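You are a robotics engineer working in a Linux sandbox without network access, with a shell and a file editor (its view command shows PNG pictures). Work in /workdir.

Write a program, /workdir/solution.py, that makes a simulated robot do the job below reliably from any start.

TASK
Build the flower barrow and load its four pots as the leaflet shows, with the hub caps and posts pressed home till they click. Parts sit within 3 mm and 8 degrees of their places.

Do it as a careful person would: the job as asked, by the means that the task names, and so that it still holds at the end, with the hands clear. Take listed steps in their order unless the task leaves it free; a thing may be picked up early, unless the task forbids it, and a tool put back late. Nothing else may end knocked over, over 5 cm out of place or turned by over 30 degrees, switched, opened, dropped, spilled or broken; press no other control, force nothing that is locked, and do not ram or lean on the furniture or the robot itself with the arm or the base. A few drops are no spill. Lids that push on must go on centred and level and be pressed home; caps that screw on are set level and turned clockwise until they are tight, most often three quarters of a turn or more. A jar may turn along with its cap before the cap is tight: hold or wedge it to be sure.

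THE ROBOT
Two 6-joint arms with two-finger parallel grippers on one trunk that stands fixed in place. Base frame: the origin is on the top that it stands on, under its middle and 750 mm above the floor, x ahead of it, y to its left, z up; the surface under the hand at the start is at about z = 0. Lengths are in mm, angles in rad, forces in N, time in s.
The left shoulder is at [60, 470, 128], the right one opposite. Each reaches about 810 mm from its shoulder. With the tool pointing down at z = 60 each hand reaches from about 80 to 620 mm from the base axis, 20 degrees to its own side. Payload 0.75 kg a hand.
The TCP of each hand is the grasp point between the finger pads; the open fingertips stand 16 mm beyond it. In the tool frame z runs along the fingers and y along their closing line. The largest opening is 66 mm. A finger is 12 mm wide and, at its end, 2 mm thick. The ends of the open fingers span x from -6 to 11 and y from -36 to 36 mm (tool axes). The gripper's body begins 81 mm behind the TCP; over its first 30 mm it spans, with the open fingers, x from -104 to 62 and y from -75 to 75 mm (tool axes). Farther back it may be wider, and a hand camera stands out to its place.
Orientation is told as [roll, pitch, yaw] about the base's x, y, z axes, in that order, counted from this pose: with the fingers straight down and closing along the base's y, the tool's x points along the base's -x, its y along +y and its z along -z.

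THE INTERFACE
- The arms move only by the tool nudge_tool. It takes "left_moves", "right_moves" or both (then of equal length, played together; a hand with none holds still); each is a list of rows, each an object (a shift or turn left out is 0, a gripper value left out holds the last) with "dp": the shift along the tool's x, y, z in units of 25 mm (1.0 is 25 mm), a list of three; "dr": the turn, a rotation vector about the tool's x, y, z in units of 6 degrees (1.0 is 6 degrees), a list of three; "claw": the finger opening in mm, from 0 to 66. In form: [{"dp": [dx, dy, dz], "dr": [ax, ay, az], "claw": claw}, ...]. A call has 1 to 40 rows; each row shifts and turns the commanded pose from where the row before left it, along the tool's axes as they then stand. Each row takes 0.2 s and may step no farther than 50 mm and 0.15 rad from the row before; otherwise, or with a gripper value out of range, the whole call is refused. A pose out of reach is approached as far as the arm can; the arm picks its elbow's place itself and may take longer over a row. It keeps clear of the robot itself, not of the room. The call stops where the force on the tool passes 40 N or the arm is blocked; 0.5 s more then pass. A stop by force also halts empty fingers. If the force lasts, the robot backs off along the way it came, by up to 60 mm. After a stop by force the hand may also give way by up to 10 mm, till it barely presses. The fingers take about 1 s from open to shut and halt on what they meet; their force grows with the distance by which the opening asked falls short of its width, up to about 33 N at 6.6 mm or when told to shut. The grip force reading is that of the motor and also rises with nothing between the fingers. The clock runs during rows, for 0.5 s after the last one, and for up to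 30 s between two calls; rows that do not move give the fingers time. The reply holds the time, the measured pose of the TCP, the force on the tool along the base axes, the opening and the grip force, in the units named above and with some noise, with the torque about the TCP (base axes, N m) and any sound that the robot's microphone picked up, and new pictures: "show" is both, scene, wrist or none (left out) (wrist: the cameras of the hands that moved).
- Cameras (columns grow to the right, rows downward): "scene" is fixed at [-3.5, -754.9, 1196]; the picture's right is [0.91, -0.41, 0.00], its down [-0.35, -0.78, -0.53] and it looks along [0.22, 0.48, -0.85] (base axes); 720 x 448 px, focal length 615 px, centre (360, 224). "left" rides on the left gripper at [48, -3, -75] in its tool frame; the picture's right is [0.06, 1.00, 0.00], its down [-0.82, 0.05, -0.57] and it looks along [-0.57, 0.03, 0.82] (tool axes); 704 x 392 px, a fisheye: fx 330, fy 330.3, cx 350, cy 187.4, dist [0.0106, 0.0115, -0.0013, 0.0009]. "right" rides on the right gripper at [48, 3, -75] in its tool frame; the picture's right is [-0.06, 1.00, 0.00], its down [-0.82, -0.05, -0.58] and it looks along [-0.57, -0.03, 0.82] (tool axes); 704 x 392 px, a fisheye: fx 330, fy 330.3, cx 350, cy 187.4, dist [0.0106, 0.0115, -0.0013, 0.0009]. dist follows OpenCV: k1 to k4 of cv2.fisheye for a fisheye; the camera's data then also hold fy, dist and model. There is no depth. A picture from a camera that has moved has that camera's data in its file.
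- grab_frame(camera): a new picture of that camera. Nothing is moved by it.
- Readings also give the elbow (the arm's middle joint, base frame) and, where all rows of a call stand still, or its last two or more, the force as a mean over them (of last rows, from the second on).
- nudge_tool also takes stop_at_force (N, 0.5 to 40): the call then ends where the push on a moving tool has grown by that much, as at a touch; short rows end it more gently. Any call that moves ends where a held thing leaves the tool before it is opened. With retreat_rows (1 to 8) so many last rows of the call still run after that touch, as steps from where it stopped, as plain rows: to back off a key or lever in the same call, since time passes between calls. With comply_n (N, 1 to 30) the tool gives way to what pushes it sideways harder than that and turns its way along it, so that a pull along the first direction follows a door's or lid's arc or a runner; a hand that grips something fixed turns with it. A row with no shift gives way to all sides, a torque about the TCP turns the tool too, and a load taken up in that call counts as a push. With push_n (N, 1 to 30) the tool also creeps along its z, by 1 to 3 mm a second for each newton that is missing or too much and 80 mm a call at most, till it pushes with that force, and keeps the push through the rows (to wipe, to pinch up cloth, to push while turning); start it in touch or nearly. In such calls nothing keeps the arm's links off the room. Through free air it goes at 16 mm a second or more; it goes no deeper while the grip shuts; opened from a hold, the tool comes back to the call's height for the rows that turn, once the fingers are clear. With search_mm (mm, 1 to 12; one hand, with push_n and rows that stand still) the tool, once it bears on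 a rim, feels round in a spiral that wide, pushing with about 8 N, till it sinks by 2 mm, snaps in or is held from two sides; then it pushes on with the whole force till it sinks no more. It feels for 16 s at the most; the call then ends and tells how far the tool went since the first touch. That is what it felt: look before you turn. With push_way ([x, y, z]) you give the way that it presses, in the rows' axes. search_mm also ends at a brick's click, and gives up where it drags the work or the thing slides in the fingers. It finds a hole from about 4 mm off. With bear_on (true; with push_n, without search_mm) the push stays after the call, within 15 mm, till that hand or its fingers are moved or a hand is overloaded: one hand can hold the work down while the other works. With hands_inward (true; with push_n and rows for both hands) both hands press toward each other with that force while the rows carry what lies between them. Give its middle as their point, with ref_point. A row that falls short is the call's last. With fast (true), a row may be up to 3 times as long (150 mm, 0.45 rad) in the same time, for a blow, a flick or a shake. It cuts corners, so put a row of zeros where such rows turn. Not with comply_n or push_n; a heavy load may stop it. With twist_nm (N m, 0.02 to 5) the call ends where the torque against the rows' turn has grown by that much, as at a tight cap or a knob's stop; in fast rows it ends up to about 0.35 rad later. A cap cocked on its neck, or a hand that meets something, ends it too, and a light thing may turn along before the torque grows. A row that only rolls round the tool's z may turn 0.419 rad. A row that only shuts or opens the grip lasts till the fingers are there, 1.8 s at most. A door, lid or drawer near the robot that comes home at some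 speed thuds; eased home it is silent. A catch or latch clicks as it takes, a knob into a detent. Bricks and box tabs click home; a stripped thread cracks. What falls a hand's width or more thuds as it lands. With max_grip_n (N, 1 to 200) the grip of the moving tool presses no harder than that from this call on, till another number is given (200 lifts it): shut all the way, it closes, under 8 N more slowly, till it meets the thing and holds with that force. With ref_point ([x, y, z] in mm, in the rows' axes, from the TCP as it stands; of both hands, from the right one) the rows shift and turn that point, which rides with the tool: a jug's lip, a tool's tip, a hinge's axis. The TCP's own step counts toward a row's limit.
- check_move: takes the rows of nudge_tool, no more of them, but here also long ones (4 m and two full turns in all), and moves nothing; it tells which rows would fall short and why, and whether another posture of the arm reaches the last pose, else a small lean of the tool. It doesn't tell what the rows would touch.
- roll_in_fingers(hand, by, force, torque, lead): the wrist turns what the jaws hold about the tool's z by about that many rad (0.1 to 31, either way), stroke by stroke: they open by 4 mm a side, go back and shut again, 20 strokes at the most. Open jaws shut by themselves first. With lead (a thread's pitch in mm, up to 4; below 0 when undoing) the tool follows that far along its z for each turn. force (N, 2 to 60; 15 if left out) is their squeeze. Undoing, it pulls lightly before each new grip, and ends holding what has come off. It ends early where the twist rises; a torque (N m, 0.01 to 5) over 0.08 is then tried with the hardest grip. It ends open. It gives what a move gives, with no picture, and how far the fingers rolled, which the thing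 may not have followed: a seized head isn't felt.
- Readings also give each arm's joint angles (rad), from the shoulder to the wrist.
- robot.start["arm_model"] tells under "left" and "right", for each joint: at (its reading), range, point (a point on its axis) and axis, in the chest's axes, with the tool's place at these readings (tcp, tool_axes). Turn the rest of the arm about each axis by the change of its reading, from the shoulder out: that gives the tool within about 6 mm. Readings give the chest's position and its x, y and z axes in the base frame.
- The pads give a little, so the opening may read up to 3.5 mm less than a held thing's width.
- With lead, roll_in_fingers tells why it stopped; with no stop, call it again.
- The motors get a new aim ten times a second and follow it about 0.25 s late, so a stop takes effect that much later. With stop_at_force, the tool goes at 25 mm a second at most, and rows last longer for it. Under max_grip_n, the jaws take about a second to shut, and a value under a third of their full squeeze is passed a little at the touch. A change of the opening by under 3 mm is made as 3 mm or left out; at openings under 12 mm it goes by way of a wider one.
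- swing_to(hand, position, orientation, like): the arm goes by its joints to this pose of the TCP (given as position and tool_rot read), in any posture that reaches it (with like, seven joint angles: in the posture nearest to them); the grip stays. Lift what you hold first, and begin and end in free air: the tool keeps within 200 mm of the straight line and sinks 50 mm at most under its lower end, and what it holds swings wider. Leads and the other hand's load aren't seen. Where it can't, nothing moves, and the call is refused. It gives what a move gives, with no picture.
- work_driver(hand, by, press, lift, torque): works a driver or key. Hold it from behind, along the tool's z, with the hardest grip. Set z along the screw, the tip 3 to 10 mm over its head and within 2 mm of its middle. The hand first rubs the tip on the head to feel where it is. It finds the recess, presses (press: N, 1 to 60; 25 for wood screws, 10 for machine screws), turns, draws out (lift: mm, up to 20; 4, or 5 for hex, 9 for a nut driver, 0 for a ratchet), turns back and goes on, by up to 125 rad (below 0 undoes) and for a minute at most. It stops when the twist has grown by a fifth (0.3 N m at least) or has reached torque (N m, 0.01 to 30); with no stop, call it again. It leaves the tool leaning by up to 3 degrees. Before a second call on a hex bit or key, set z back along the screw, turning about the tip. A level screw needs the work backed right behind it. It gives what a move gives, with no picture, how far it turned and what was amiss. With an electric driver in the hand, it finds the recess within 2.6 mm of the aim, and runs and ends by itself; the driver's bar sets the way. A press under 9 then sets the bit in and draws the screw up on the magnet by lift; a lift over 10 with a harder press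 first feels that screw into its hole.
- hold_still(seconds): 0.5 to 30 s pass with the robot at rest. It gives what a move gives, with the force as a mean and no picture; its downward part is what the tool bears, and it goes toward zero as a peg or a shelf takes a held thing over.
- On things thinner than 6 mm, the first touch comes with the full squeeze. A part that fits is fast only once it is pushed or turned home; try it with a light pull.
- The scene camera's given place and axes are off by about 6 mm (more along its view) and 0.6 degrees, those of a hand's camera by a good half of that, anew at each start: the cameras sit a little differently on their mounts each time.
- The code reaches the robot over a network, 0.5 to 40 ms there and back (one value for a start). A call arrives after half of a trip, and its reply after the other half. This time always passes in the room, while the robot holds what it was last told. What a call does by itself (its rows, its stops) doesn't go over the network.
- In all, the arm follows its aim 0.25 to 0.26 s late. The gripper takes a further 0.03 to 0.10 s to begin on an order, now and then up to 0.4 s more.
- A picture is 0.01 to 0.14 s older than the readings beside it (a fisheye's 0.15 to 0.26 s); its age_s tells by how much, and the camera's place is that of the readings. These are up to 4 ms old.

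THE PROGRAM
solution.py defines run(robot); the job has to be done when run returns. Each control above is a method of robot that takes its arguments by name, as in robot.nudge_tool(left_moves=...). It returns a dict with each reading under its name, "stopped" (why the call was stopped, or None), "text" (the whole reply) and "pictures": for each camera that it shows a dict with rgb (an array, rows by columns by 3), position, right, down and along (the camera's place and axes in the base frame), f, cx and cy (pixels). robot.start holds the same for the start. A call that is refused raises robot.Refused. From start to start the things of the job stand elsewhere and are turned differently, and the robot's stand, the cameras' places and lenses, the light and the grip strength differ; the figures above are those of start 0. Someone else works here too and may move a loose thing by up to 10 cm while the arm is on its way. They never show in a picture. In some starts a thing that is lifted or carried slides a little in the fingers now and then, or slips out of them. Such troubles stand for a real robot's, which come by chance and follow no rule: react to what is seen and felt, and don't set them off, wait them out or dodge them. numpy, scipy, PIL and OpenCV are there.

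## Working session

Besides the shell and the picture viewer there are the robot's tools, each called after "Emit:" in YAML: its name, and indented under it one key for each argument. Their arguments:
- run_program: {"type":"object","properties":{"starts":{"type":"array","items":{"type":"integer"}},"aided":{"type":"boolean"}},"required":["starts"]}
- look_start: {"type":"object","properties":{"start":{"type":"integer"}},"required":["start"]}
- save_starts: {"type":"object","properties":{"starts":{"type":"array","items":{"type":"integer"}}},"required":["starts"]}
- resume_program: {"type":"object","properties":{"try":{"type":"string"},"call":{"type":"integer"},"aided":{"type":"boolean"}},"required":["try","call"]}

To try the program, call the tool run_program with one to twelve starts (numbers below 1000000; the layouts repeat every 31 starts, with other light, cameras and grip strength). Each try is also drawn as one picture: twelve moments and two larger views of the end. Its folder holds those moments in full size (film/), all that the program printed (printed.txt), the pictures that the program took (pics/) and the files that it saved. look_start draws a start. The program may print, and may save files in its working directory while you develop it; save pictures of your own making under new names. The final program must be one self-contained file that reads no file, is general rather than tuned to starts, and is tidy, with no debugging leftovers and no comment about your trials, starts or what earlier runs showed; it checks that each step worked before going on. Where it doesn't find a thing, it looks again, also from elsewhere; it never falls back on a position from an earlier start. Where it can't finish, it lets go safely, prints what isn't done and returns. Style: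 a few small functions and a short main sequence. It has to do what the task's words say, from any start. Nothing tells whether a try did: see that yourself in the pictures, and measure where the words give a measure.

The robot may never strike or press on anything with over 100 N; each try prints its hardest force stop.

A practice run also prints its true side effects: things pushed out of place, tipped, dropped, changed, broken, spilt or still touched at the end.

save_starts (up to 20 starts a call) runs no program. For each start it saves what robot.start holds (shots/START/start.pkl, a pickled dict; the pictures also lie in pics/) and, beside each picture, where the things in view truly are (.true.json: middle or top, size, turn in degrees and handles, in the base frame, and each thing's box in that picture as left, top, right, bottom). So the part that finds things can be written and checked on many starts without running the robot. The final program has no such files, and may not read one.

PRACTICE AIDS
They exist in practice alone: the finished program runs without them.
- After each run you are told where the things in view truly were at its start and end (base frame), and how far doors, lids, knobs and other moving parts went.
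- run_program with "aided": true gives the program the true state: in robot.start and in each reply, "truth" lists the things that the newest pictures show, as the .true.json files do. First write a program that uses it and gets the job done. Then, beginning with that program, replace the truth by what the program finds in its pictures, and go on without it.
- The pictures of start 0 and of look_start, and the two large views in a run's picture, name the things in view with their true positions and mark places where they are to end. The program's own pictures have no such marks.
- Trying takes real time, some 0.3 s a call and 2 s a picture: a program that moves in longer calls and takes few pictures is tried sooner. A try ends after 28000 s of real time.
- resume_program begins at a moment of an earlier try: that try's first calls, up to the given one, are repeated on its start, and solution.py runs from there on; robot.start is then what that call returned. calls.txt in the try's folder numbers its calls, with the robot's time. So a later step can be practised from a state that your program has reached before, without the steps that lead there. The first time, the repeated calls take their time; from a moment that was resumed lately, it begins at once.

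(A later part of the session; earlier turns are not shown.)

View /workdir/v/a.png

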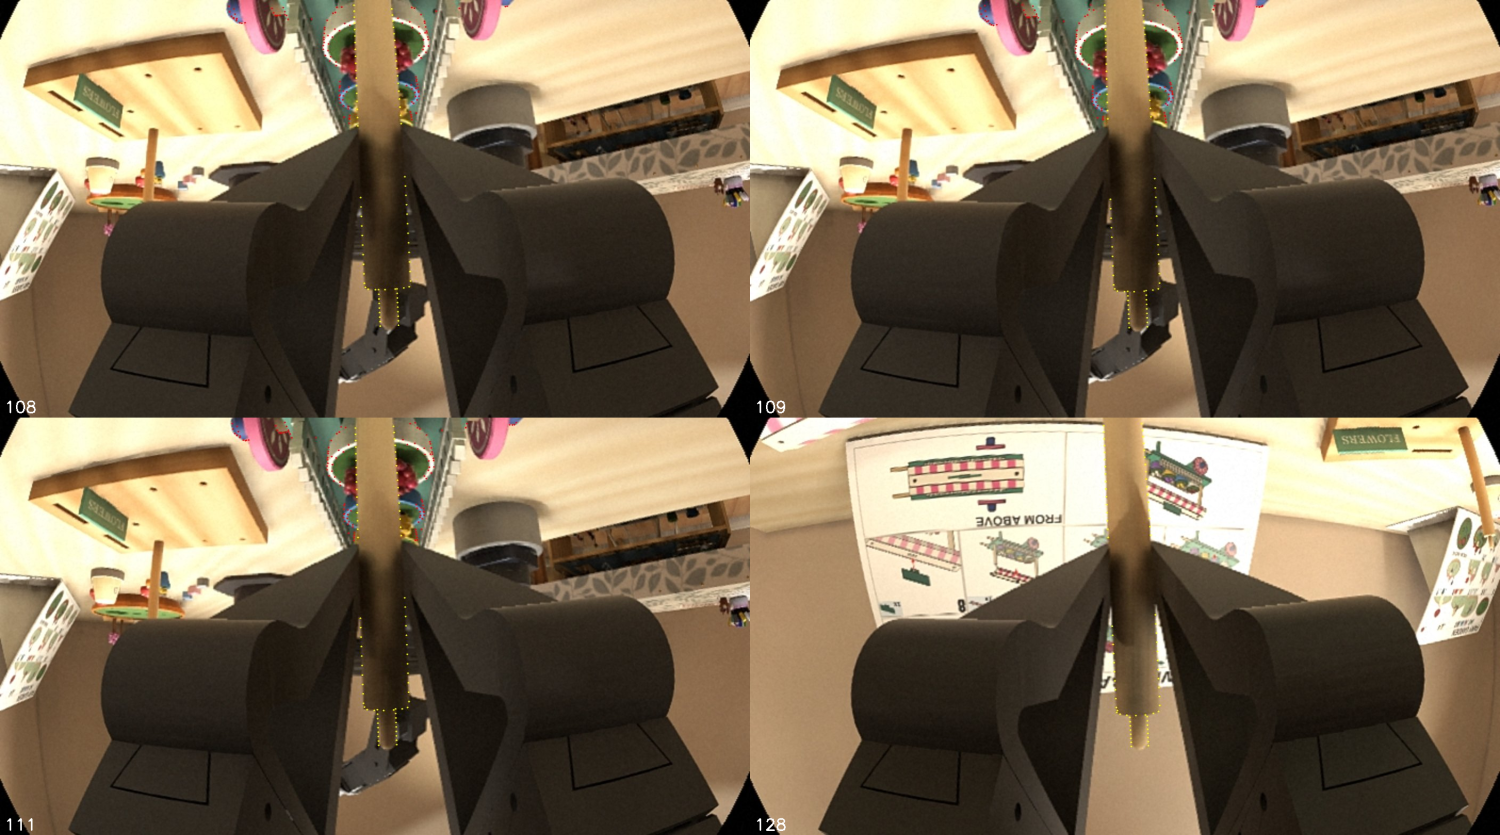

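```bash
cd /workdir; wc -l src/*.py; cat src/g_skills.py
```

```text
  106 src/a_geometry.py
  223 src/b_shapes.py
  144 src/c_vision.py
  244 src/d_arm.py
  280 src/e_things.py
  172 src/fa_seeing.py
  197 src/fb_finding.py
  306 src/g_skills.py
  275 src/h_plans.py
  128 src/i_main.py
 2075 total
# ---------------------------------------------------------------- handling

RISE = 1.2  # how far a hand rides up when it presses sideways


def backed_off(tool, share=1.0):
    return shift(z=22 * share) @ tool @ shift(z=-28 * share)


def eyeing(tool):
    """The pose from which the camera sees what the fingers are to take."""
    return shift(z=20) @ tool @ shift(16, 0, -45)


def take_poses(tool):
    return [tool, backed_off(tool, 0.5), eyeing(tool)]


def put_poses(kind, place, hold):
    """The tool's poses with the part in its place, before it, and after letting go."""
    return [place @ hold, shift(z=40) @ place @ shift(z=kind.depth + 11) @ hold, backed_off(place @ hold)]


def ease(arm, room, poses, opening):
    """How well the hand can take these poses, by clearance, joint range and past troubles; below 0 it can't."""
    joints = [arm.backward(pose) for pose in poses] if poses[0][2, 2] < -0.4 else [None]
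    room_to_move = min(map(comfort, joints))
    if room_to_move < 0 or abs(np.diff(joints, axis=0)).max() > 0.7:
        return -1.0
    hand, gap = hand_balls(min(OPEN, round(opening))), min(14.0, *map(foot_gap, poses))
    for q in joints:
        balls = arm.balls(q, hand)
        gap = min(gap, room.gap(balls, fine=True, table=False))
        if gap < 0 or (balls[:, 2] < balls[:, 3] - 1).any():
            return -1.0
    troubles = sum(norm(joints[0] - other) < 0.5 for other in arm.shunned)
    return (gap + 30 * min(room_to_move, 0.45) - 4 * poses[0][2, 2]) * 0.7 ** troubles


def take_hold(cell, arm, part, hold, width):
    """Closes the fingers on a part, with the tool at this pose in the part's axes."""
    if arm.claw != OPEN:
        arm.set_claw(OPEN)
    part.ground()
    cell.handled = part
    cell.travel(arm, eyeing(part.pose @ hold))
    view = arm.look()
    carried = isinstance(part.parent, Thing) and sight(cell, view, part.parent, LOOSE, 10).good
    if not sight(cell, view, part, NUDGED if carried else LOOSE, 5 if carried else 10, alone=True).good:
        raise Trouble(f"the {part.name} isn't where it was")
    opening = min(OPEN, width + part.kind.play)
    if opening < OPEN:
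        arm.set_claw(opening)
    arm.settle(backed_off(part.pose @ hold, 0.45), 2, 2, lax=Z)
    arm.settle(part.pose @ hold, 1.6, 3)
    arm.set_claw(0)
    if not max(0.5, width - 5) < arm.width < width + 4:
        withdraw(arm, opening)
        raise Trouble(f"the fingers didn't close on the {part.name}")
    part.put(part.pose, arm)
    part.local = shift(y=-apply(part.local @ hold, PINCH)[1]) @ part.local


def lift(arm):
    arm.slide(shift(z=14) @ arm.pose, 4, free=False, rest=0)
    arm.slide(shift(z=25) @ arm.pose)


def withdraw(arm, opening):
    arm.set_claw(min(OPEN, opening))
    arm.slide(backed_off(arm.pose, 0.5), 6, free=False, rest=0)
    arm.slide(backed_off(arm.pose, 0.8))


def set_down(cell, arm, thing, spot):
    def tool(height):
        return shift(z=height) @ spot @ inverse(thing.local)

    cell.travel(arm, tool(22))
    sight_load(cell, arm.look(), thing)
    arm.settle(tool(6), 2.5, 2)
    arm.slide(tool(-1.5), 3, free=False)
    thing.put(shift(*(thing.pose - spot)[:2, 3]) @ spot, None)
    withdraw(arm, arm.width + 7)


def shed(cell, arm):
    """Lowers what a hand holds onto a free spot till it touches, and lets go; the thing then counts as lost."""
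    thing, hand, room = cell.load(arm), cell.laden_hand(arm), Room(cell.standing())
    tools = [shift(x, -y * arm.side, hand[:, 2].max() + 30) @ DOWN for x, y in product(range(200, 450, 40), range(100, 450, 40))]
    cell.travel(arm, max(tools, key=lambda tool: min(90, room.gap(move_balls(tool, hand), table=False)) - apart(tool, arm.pose) / 50))
    arm.push(-Z, 4, 28)
    arm.relax()
    thing.put(level(thing.pose), None)
    thing.lost = True
    withdraw(arm, OPEN)


def steady(cell, arm, hold, force):
    """Presses on the barrow with shut fingertips, and keeps pressing."""
    body = cell["body"]
    if arm.claw != OPEN:
        arm.set_claw(OPEN)
    cell.travel(arm, backed_off(body.pose @ hold, 1.5))
    if not sight(cell, arm.look(), body, LOOSE, 15).good:
        raise Trouble("the body isn't where it was")
    arm.set_claw(0)
    arm.settle(shift(z=8) @ body.pose @ hold, 2.5, 2)
    arm.slide(body.pose @ hold, 3, free=False, rest=0)
    arm.push(-Z, force, 12, bear_on=True)


class Fitting:
    """A part on its way into its seat on a base."""

    def __init__(self, cell, job):
        self.cell, self.job, self.part, self.base = cell, job, cell[job.name], cell[job.base]
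        self.kind, self.misses = self.part.kind, []
        self.clicks = sum(cell[j.name].kind.snaps for j in JOBS[:JOBS.index(job) + 1])

    @property
    def arm(self):
        return self.part.parent

    @property
    def place(self):
        return self.base.pose @ self.job.seat

    @property
    def inward(self):
        return -self.place[:3, 2]

    @property
    def pegs(self):
        return apply(self.part.local, self.kind.pegs)

    @property
    def clicked(self):
        """Whether all push fits up to this one have been heard to click home."""
        return len(self.cell.clicks) >= self.clicks

    def tool(self, out, aside=(0, 0), skew=0.0):
        """The tool's pose with the part so far out of its seat."""
        return self.place @ shift(*aside, out) @ spin("z", skew) @ inverse(self.part.local)

    def offsets(self):
        """Where the pegs are, in the seat's axes, from where they belong."""
        return apply(inverse(self.place) @ self.part.pose, self.kind.pegs) - self.kind.pegs

    def entered(self):
        offsets, upright = self.offsets(), -self.inward @ self.part.pose[:3, 2] > 0.95
        return upright and offsets[:, 2].max() < self.kind.depth - 3.5 and norm(offsets[:, :2]).max() < 4

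    def lodged(self):
        """Tells whether the part, left to itself, has its pegs in their holes; it is then given the axes of its seat."""
        if self.part.parent in self.cell.arms:
            return False
        self.part.local = self.part.local @ max(self.kind.spins, key=lambda s: (inverse(self.place) @ self.part.pose @ s).trace())
        if self.entered():
            self.part.put(self.part.pose, self.base)
        return self.entered()

    def look(self):
        """Corrects how the part lies in the fingers and where the base is."""
        view = self.arm.look()
        held = sight_load(self.cell, view, self.part, *(END_ON, ()) if self.kind in (RAIL, SIGN) else ())
        if self.kind is AWNING:
            self.watch()
        else:
            base = sight(self.cell, view, self.base, NUDGED)
            if base.quality < 0.65:
                base = sight(self.cell, view, self.base, LOOSE, 16)
            if not (base.good or base.hidden):
                raise Trouble(f"the {self.base.name} isn't where it was")
        if held.quality < 0.3 or self.kind is AWNING and not held.good:
            raise Trouble(f"the {self.part.name} lies askew in the fingers")

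    def watch(self):
        """Has the other hand see where the base is under the part, which hides it from its own camera."""
        view = self.arm.mate.look()
        part, base = search(self.cell, view, self.part, WATCHED, 8), search(self.cell, view, self.base, LOOSE, 16)
        if not (part.good and base.good):
            raise Trouble(f"the {self.base.name} isn't where it was")
        self.base.put(self.part.pose @ inverse(part.pose) @ base.pose, None)

    def witness(self):
        """Has the other hand look across the part, which its own camera sees end on; tells whether that saw it."""
        cell, part = self.cell, self.part
        view = look_at(cell, [part, self.base], [self.arm.mate], (200, 320), self.arm.pose[:3, 1]).look()
        base = search(cell, view, self.base, ROUGH, 10)
        view.pose = self.base.pose @ inverse(base.pose) @ view.pose
        return base.good and (sight_rail(cell, view, part) if self.kind is RAIL else sight_load(cell, view, part, SIDE_ON).good)

    def approach(self):
        """Brings the part near its seat, and sees how the two lie to each other."""
        cell, arm, self.misses = self.cell, self.arm, []
        cell.travel(arm, shift(z=32) @ self.tool(self.kind.depth + 11))
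        if self.kind is AWNING:
            look_at(cell, [self.part, self.base, cell["post 1"], cell["post 2"]], [arm.mate], (270, 380), clearance=55)
            return self.look()
        view = arm.look()
        seen = sight_load(cell, view, self.part, *(END_ON, ()) if self.kind is RAIL else ()).good
        if not sight(cell, view, self.base, LOOSE, 16).good:
            raise Trouble(f"the {self.base.name} isn't where it was")
        if self.kind in (RAIL, SIGN):
            seen = self.witness() or self.witness()
            cell.park(arm.mate)
        if not seen:
            raise Trouble(f"the {self.part.name} lies askew in the fingers")

    def doubt(self):
        """How far off the pegs may be across their holes: most of all along the camera's sight."""
        ray = unit(apply(inverse(self.place), self.arm.view.pose[:3, 3]) - self.kind.pegs.mean(0))[:2]
        return 1.4 * np.eye(2) + np.outer(ray, ray) * (self.kind is not AWNING)

    def likeliest(self):
        """Where the hole most likely is, given where the pegs have missed it."""
        grid = np.array(list(product(np.arange(-3.9, 4, 0.3), repeat=2)))
        odds = np.exp(-norm(grid @ np.linalg.inv(self.doubt())) ** 2 / 1.5)
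        for miss in self.misses:
            odds *= 1 - 0.7 * np.exp(-norm(grid - miss) ** 2 / 1.5)
        return grid[odds.argmax()]

    def peck(self):
        """Sets the pegs on their holes, presses and, unless that would loosen the posts, wiggles; tells whether they went in."""
        arm, depth, up = self.arm, self.kind.depth, Z @ self.place[:3, :2]
        aside, push = self.likeliest(), self.job.touch * self.inward
        for out in (11, 7.5, 4.5):
            arm.slide(self.tool(depth + out, aside))
        self.look()
        arm.settle(self.tool(depth + 2.5, aside), 0.9, 4, self.pegs, self.inward)
        aside = aside - RISE * up
        touch, skew = self.tool(depth - 2, aside), 1.2 * (len(self.kind.pegs) > 1)
        arm.press([(self.tool(depth + 0.5, aside), 0 * push)] + [(touch, k * push) for k in (0, 0.3, 0.6, 1)], self.pegs.mean(0))
        tried = self.offsets()[:, :2].mean(0)
        ring = [self.tool(depth - 2, aside + self.doubt() @ [cos(a), sin(a)], skew * sin(a * 1.5)) for a in np.arange(1, 12) * pi / 4]
        for poses in ring[:6], ring[6:] + [touch]:
            if not (self.entered() or self.kind is AWNING):
                arm.press([(pose, push) for pose in poses], self.pegs.mean(0))
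        if self.kind.snaps:
            arm.push(self.inward, 7, 6, comply_n=2)
        self.look()
        if self.entered() or self.kind.snaps and self.clicked:
            return True
        self.misses.append(tried)
        self.back_out()
        return False

    def back_out(self):
        """Draws the part clear of its seat, if it is near."""
        offsets = self.offsets()
        if norm(offsets).min() < self.kind.depth + 12:
            self.arm.relax()
            self.arm.slide(shift(*self.inward * min(-2, offsets[:, 2].min() - self.kind.depth - 6)) @ self.arm.pose, 4, free=False)

    def insert(self):
        """Finds the holes with the pegs, in a few rounds of tries."""
        for _ in range(2):
            self.approach()
            if any(self.peck() for _ in range(4)):
                return
        raise Trouble(f"the {self.part.name} didn't go in")

    def push_home(self):
        """Pushes the part in, ever harder, till it is home; a push fit has to click."""
        for attempt in range(3):
            self.arm.push(self.inward, 18 + 5 * attempt if self.kind.snaps else 4 + 3 * attempt, comply_n=2)
            self.look()
            if self.clicked if self.kind.snaps else self.offsets()[:, 2].max() < 1.5:
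                break

    def let_go(self):
        arm = self.arm
        arm.relax()
        self.part.homes.append((self.base, self.job.seat))
        self.part.put(self.place if self.kind.snaps and self.clicked else self.part.pose, self.base)
        withdraw(arm, arm.width + 7)

    def fit(self, lodged):
        """Takes the held part home and lets go; after a trouble it leaves the part clear of its seat, or home."""
        try:
            if not lodged:
                self.insert()
            self.push_home()
        except Trouble:
            if not (self.kind.snaps and self.clicked):
                self.back_out()
                raise
        self.let_go()

    def home(self, arm=None):
        """Looks whether the part sits in its place, first with this hand from where it is; a push fit must have clicked."""
        cell, part, rail = self.cell, self.part, self.kind is RAIL
        for attempt in range(3):
            if attempt or rail or not arm:
                arm = look_at(cell, [part, self.base], cell.free_arms, across=self.place[:3, 1] if rail else None)
            view = arm.look()
            seen = sight(cell, view, self.base, LOOSE, 10).good and (
                sight_rail(cell, view, part) if rail else sight(cell, view, part, SEATED, 6, alone=True).good)
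            if seen and abs(self.offsets()).max() < 2.8 and -self.inward @ part.pose[:3, 2] > cos(radians(6)):
                if self.clicked or not self.kind.snaps:
                    part.local = self.job.seat
                return self.clicked or not self.kind.snaps
        return False
```

```bash
cd /workdir; cat src/d_arm.py; cat src/i_main.py
```

```text
# ---------------------------------------------------------------- the arms

DOWN = np.diag([-1.0, 1, -1, 1])
PINCH = np.array([3.5, 0, 11])
UPPER_ARM, CRANK, FOREARM, HAND, OPEN = 305.94, 0.1974, 300.0, 200.0, 66
LOWEST = np.array([-2.9, -1.7, 0.45, -2.9, 0.28, -2.95])
HIGHEST = np.array([2.9, 1.15, 3.0, 2.9, 2.12, 2.95])
STIFFNESS = np.array([300.0, 300, 300, 140, 140, 100])
HAND_BALLS = np.array(
    [(x, y, -93, 20) for x in (-12, 12) for y in np.linspace(-66, 66, 7)]
    + [(x, y, z, 20) for x, z in ((-96, -114), (-74, -126), (-46, -128)) for y in (-12, 12)]
    + [(51, 0, -86, 19), (32, 0, -92, 12), (-8, 0, -124, 36), (0, 0, -160, 42), (0, 0, -200, 48)], float)


def grip(pinch, tilt=0.0):
    """The tool's pose that pinches at this point along y; with a tilt it comes from -x, camera low."""
    return shift(*pinch) @ spin("y", -tilt) @ DOWN @ shift(*-PINCH)


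@cache
def hand_balls(opening):
    """Balls (x, y, z, radius) that cover the hand with a little to spare."""
    balls = [HAND_BALLS]
    for side, depth in product(SIDES, (15.5, 10, 3, -6, -17, -30, -45, -62)):
        a, b, c, d = np.array(finger_section(depth, opening, side))
        corners = [a, b, c, d] + [(a + b) / 2, (c + d) / 2, (b + d) / 2] * (depth < 0)
        balls.append(np.c_[corners, np.full(len(corners), 1.5 + (15.5 - depth) / 20)])
    return np.vstack(balls)


def move_balls(pose, balls):
    moved = balls.copy()
    moved[:, :3] = apply(pose, balls[:, :3])
    return moved


def foot_gap(tool):
    """How much nearer the robot lets a hand come to its feet."""
    x, y, z = apply(tool, [(0, 27, -72), (0, -27, -72)]).T
    return norm(np.c_[x - 60, abs(y) - 470, np.maximum(z - 35, 0)]).min() - 158


def comfort(joints):
    """How far the joints are from the ends of their useful ranges."""
    return -1.0 if joints is None else min((joints - LOWEST).min(), (HIGHEST - joints).min())


class Arm:
    """One arm. Its joints and pose are the true ones: the readings plus the calibrated offsets."""

    parent = None

    def __init__(self, robot, name, clicks):
        self.robot, self.name, self.side = robot, name, 1 if name == "right" else -1
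        self.shoulder = np.array([60, -470 * self.side, 128.0])
        self.offsets, self.learnt = np.zeros(6), np.zeros((2, 6))
        self.mount = shift(48, 3 * self.side, -75) @ spin("z", 3.35 * self.side) @ spin("y", -35.06) @ spin("z", 90)
        self.mate = self.aim = self.wanted = self.view = None
        self.claw, self.clicks, self.shunned = OPEN, clicks, []
        self.read(robot.start)

    def links(self, joints):
        """The elbow's place and the tool's pose."""
        q = joints * [self.side, 1, 1, self.side, 1, self.side]
        elbow = shift(*self.shoulder) @ turn("z", q[0]) @ turn("y", q[1]) @ shift(60, 0, 300)
        wrist = elbow @ turn("y", q[2]) @ shift(z=FOREARM) @ turn("z", q[3]) @ turn("y", q[4])
        return elbow[:3, 3], wrist @ turn("z", q[5]) @ shift(z=HAND)

    def forward(self, joints):
        return self.links(joints)[1]

    def backward(self, pose):
        """The joint angles for a tool pose, or None if it is too far."""
        x, y, z = pose[:3, 3] - HAND * pose[:3, 2] - self.shoulder
        far = hypot(x, y, z)
        if not 60 < far < UPPER_ARM + FOREARM - 0.5:
            return None
        waist = atan2(y, x)
        shoulder = atan2(hypot(x, y), z) - acos((UPPER_ARM ** 2 + far ** 2 - FOREARM ** 2) / (2 * UPPER_ARM * far)) - CRANK
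        elbow = pi - acos((UPPER_ARM ** 2 + FOREARM ** 2 - far ** 2) / (2 * UPPER_ARM * FOREARM)) + CRANK
        rest = turn("y", -shoulder - elbow) @ turn("z", -waist) @ pose
        return np.array([self.side * waist, shoulder, elbow, self.side * atan2(rest[1, 2], rest[0, 2]),
                         acos(max(-1, min(1, rest[2, 2]))), self.side * atan2(rest[2, 1], -rest[2, 0])])

    def jacobian(self, joints):
        """The tool's shift and turn, in its own axes, for each joint's turn."""
        back = inverse(self.forward(joints))
        return np.column_stack([untwist(back @ self.forward(joints + d)) * 1e4 for d in np.eye(6) * 1e-4])

    def balls(self, joints, hand):
        """Balls that cover the forearm and, given in the tool's axes, the hand and its load."""
        elbow, tool = self.links(joints)
        wrist = tool[:3, 3] - HAND * tool[:3, 2]
        forearm = wrist + np.outer(np.linspace(0.15, 1, 6), elbow - wrist)
        return np.vstack([move_balls(tool, hand), np.c_[forearm, [48, 42, 38, 38, 42, 55]]])

    def filled(self, tools, opening):
        """The balls that the arm fills at these tool poses."""
        return np.vstack([self.balls(self.backward(tool), hand_balls(min(OPEN, round(opening)))) for tool in tools])

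    def read(self, reply):
        roll, pitch, yaw = reply[self.name + "_tool_rot"]
        self.told = shift(*reply[self.name + "_position"]) @ turn("z", yaw) @ turn("y", pitch) @ turn("x", roll) @ DOWN
        self.posture = list(reply[self.name + "_joint angles"])
        self.raw = np.delete(self.posture, 2)
        finer = self.backward(self.told)
        if finer is not None and abs(finer - self.raw).max() < 0.02:
            self.raw = finer
        self.width = reply[self.name + "_grip_width"]

    def call(self, control, **arguments):
        """Calls the robot, and takes in the readings of both arms and what was heard."""
        try:
            reply = getattr(self.robot, control)(**arguments)
        except self.robot.Refused as refusal:
            raise Trouble(f"a move of the {self.name} arm was refused: {refusal}") from refusal
        heard = " ".join(line for line in reply["text"].splitlines() if "heard" in line)
        self.clicks += [self.name] * (heard.count("snap") + heard.count("click"))
        del self.clicks[:heard.count("pop")]
        fault = reply["stopped"] or "out of reach" in reply["text"] and "short of its goal"
        for arm in self, self.mate:
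            arm.read(reply)
            arm.aim = None if fault else arm.aim
        if fault:
            raise Trouble(f"the {self.name} arm was {fault}")
        return reply

    @property
    def joints(self):
        return self.raw + self.offsets

    @property
    def pose(self):
        return self.forward(self.joints)

    def slack(self, joints):
        """How far the aim has to lead each joint against its friction, when it turns down and when up."""
        elbow, tool = self.links(joints)
        load = 0.0083 * norm((elbow - self.shoulder)[:2]) + 0.0132 * norm((tool[:3, 3] - HAND * tool[:3, 2] - self.shoulder)[:2])
        return self.learnt + np.array([[-3, -12 - 4.2 * load, -14, -3, -4, -3], [3, -2, 2, 3, 3, 3]]) / 1000

    def relax(self):
        """Stops pressing and stays where it is, with an aim that is known."""
        self.aim, self.wanted = self.forward(self.raw + self.slack(self.joints).mean(0)), None
        rot = self.aim @ DOWN
        angles = [atan2(rot[2, 1], rot[2, 2]), atan2(-rot[2, 0], hypot(rot[0, 0], rot[1, 0])), heading(rot)]
        try:
            self.call("swing_to", hand=self.name, position=self.aim[:3, 3].tolist(), orientation=angles, like=self.posture)
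        except Trouble:
            self.aim = self.told

    def send(self, aims, rest=2, **options):
        """Plays rows through these aims for the motors, then rests."""
        rows = []
        for aim in aims:
            step = untwist(inverse(self.aim) @ aim)
            count = int(max(norm(step[:3]) / 48, norm(step[3:]) / 0.145)) + 1
            for _ in range(count):
                rows.append({"dp": (step[:3] / count / 25).tolist(), "dr": (np.degrees(step[3:]) / count / 6).tolist()})
                self.aim = self.aim @ twist(step / count)
                step[:3] = step[:3] @ twist(step / count)[:3, :3]
        rows += [{} for _ in range(rest)]
        for first in range(0, len(rows), 40):
            reply = self.call("nudge_tool", **{self.name + "_moves": rows[first:first + 40]}, **options)
        return reply

    def follow(self, path, free=True, **options):
        """Leads the joints through a path, making up for their friction; in free air it learns that friction."""
        if self.aim is None:
            self.relax()
        aims, before = [], self.joints if free or self.wanted is None else self.wanted
        for joints in path:
            down, up = self.slack(joints)
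            way = np.clip((joints - before) / 0.0006, -1, 1)
            lead = (up + down) / 2 + way * (up - down) / 2 - self.offsets
            aims += [self.forward(before + lead)] * (not aims) + [self.forward(joints + lead)]
            before = joints
        self.wanted = None
        self.send(aims, **options)
        if free and apart(self.pose, self.forward(before)) > 30:
            raise Trouble(f"the {self.name} arm has met something")
        if free:
            lesson = np.clip(before - self.joints, -0.012, 0.012) * np.array([0.45 - 0.2 * way, 0.45 + 0.2 * way])
            self.learnt = np.clip(self.learnt + lesson, -0.025, 0.025)

    def strained(self, pose, force, point=PINCH):
        """The joint angles to aim for so as to press with this force at a point of the tool."""
        joints, push = self.backward(pose), force @ pose[:3, :3]
        if comfort(joints) < -0.07:
            raise Trouble(f"the {self.name} arm can't reach its work")
        return joints + self.jacobian(joints).T @ np.concatenate([push, np.cross(point, push)]) / 1000 / STIFFNESS

    def press(self, steps, point=PINCH):
        """Goes through (pose, force) steps in touch with something."""
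        path = [self.strained(pose, force, point) for pose, force in steps]
        self.follow(path, free=False)
        self.wanted = path[-1]

    def push(self, way, force, rows=10, **options):
        """Creeps along a direction till the tool pushes with this force."""
        self.aim = None
        self.send([], rows, push_n=force, push_way=(way @ self.told[:3, :3]).tolist(), **options)

    def line(self, goal, step=12.0):
        """The joints along the straight way to a pose."""
        start = self.pose
        change = untwist(inverse(start) @ goal)
        count = int(max(norm(change[:3]) / step, norm(change[3:]) / 0.08)) + 1
        path = [self.backward(start @ twist(change * (i + 1) / count)) for i in range(count)]
        if min(map(comfort, path)) < -0.07 or abs(np.diff([self.joints] + path, axis=0)).max() > 0.5:
            raise Trouble(f"the {self.name} arm can't go straight to its goal")
        if (move_balls(goal, HAND_BALLS) @ [0, 0, 1, -1]).min() < -3:
            raise Trouble(f"the {self.name} hand would meet the table")
        return path

    def slide(self, goal, step=12.0, **options):
        return self.follow(self.line(goal, step), **options)

    def settle(self, goal, tolerance, tries=3, points=(PINCH,), lax=np.zeros(3)):
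        """Goes to a pose in free air and corrects till these points are near their places; along lax it matters less."""
        for _ in range(tries):
            errors = apply(self.pose, points) - apply(goal, points)
            if norm(errors - 0.6 * np.outer(errors @ lax, lax)).max() < tolerance:
                return
            self.slide(goal)

    def set_claw(self, opening):
        self.claw = opening
        self.call("nudge_tool", **{self.name + "_moves": [{"claw": float(opening)}, {}, {}]})

    def hand_shape(self, joints):
        """The hand and the forearm, as they block the other hand's sight."""
        shape = Shape().include(fingers_shape(self.width), self.forward(joints))
        for *centre, radius in self.balls(joints, HAND_BALLS):
            shape.solid(centre + radius * np.vstack([np.eye(3), -np.eye(3)]) * 1.3, DARK)
        return shape

    def look(self):
        picture = self.send([], show="wrist")["pictures"][self.name]
        hands = self.mate.hand_shape(self.mate.joints).include(fingers_shape(self.width), self.pose)
        self.view = View(picture, self.pose @ self.mount, hands)
        return self.view


# ---------------------------------------------------------------- building

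def do_job(cell, job):
    """Picks a part up, fits it while the other hand holds the barrow, and checks it."""
    fitting, part = Fitting(cell, job), cell[job.name]
    empty_hands(cell, part)
    cell.handled = part
    if fitting.lodged() and (fitting.clicked or not part.kind.snaps) and fitting.home():
        return
    lodged = fitting.lodged()
    way = plan_job(cell, job, lodged) or make_way(cell, job) or plan_job(cell, job, lodged := fitting.lodged())
    if way is None:
        raise Trouble(f"there is no way to fit the {job.name}")
    arm, helper = way.arm, way.arm.mate
    way.take(cell, part, lodged)
    if job.steady_at:
        if not lodged and clearance(helper.filled([cell["body"].pose @ way.steadying], OPEN), arm.filled([arm.pose], OPEN)) < 70:
            cell.park(arm)
        steady(cell, helper, way.steadying, job.weight)
    fitting.base.ground()
    fitting.fit(lodged)
    if job.steady_at:
        helper.relax()
        withdraw(helper, 0)
    if not fitting.home(helper if part.kind is AWNING else arm):
        raise Trouble(f"the {job.name} isn't home")
    if job.steady_at:
        cell.park_both()


def press_posts(cell):
    """Presses on the awning's ridge, toward either end, till the posts that it has loosened have clicked home again."""
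    body, awning = cell["body"], cell["awning"]
    for spot in RIDGE:
        if awning.parent is body and len(cell.clicks) < PUSH_FITS:
            site = Site(body.pose, [thing for thing in cell.standing() if thing not in (body, awning)])
            ways = [(score, hold, arm) for arm in cell.arms for score, hold, _ in site.steadyings(arm, (spot,))]
            for _, hold, arm in sorted(ways, key=first)[-1:]:
                cell.park(arm.mate)
                steady(cell, arm, hold, 28)
                arm.relax()
                withdraw(arm, 0)


def draw_back(cell):
    """Raises the hands and parks them; a part that has left the fingers counts as lost."""
    for arm in cell.arms:
        load = cell.load(arm)
        arm.relax()
        if load:
            arm.set_claw(0)
        if load and arm.width < 0.5:
            load.put(level(load.pose), None)
            load.lost = True
        higher = arm.backward(backed_off(arm.pose))
        higher = higher if comfort(higher) > -0.05 else raised(arm, arm.joints, arm.pose[2, 3] + 45)
        if higher is not None and arm.pose[2, 3] < 250:
            arm.shunned.append(arm.joints)
            arm.follow(between(arm, [arm.joints, higher]), free=False)
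        if not cell.load(arm):
            arm.set_claw(OPEN)
    cell.park_both()


def recover(cell):
    """After a trouble: draws the hands back, and finds the body and whatever else may have moved."""
    draw_back(cell)
    for arm in cell.arms:
        if cell.load(arm) and sight_load(cell, arm.look(), cell.load(arm)).quality < 0.4:
            shed(cell, arm)
            cell.park(arm)
    doubtful = [cell["body"], cell.handled, cell.handled.root]
    survey(cell, [t for t in cell.standing() if t in doubtful or t.lost and t.pose[2, 3] > -500])


def persist(cell, step):
    """Does a step; after a trouble it recovers and tries again."""
    for attempt in range(7):
        try:
            if attempt:
                recover(cell)
            return step()
        except Trouble:
            if attempt == 6:
                raise


def get_ready(cell):
    """Calibrates the cameras and the joints, and finds everything on the table."""
    for arm in cell.arms:
        cell.park(arm)
        calibrate_mount(arm)
    survey(cell, [cell["body"]])
    persist(cell, lambda: calibrate_joints(cell))
    persist(cell, lambda: survey(cell, [cell[name] for name in ON_TABLE], 5))
    cell.things.remove(cell["unseen"])
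    cell.ready = True


def match_caps(cell):
    """Names the caps so that each lies toward the side of the barrow that it is for."""
    one, two = cell["cap 1"], cell["cap 2"]
    if (one.pose - two.pose)[:3, 3] @ cell["body"].pose[:3, 1] < 0:
        one.name, two.name = two.name, one.name


def build(cell):
    get_ready(cell)
    persist(cell, lambda: make_room(cell, JOBS))
    match_caps(cell)
    for job in JOBS:
        persist(cell, lambda: do_job(cell, job))
        cell.done.append(job)
        persist(cell, lambda: press_posts(cell))
        del cell.clicks[Fitting(cell, job).clicks:]
        for arm in cell.arms:
            arm.shunned.clear()


def run(robot):
    cell = Cell(robot)
    try:
        build(cell)
    except Trouble as trouble:
        print(f"Gave up, as {trouble}. Not done: {', '.join(job.name for job in JOBS if job not in cell.done)}.")
    for step in draw_back, empty_hands, draw_back:
        with suppress(Trouble):
            step(cell)
```

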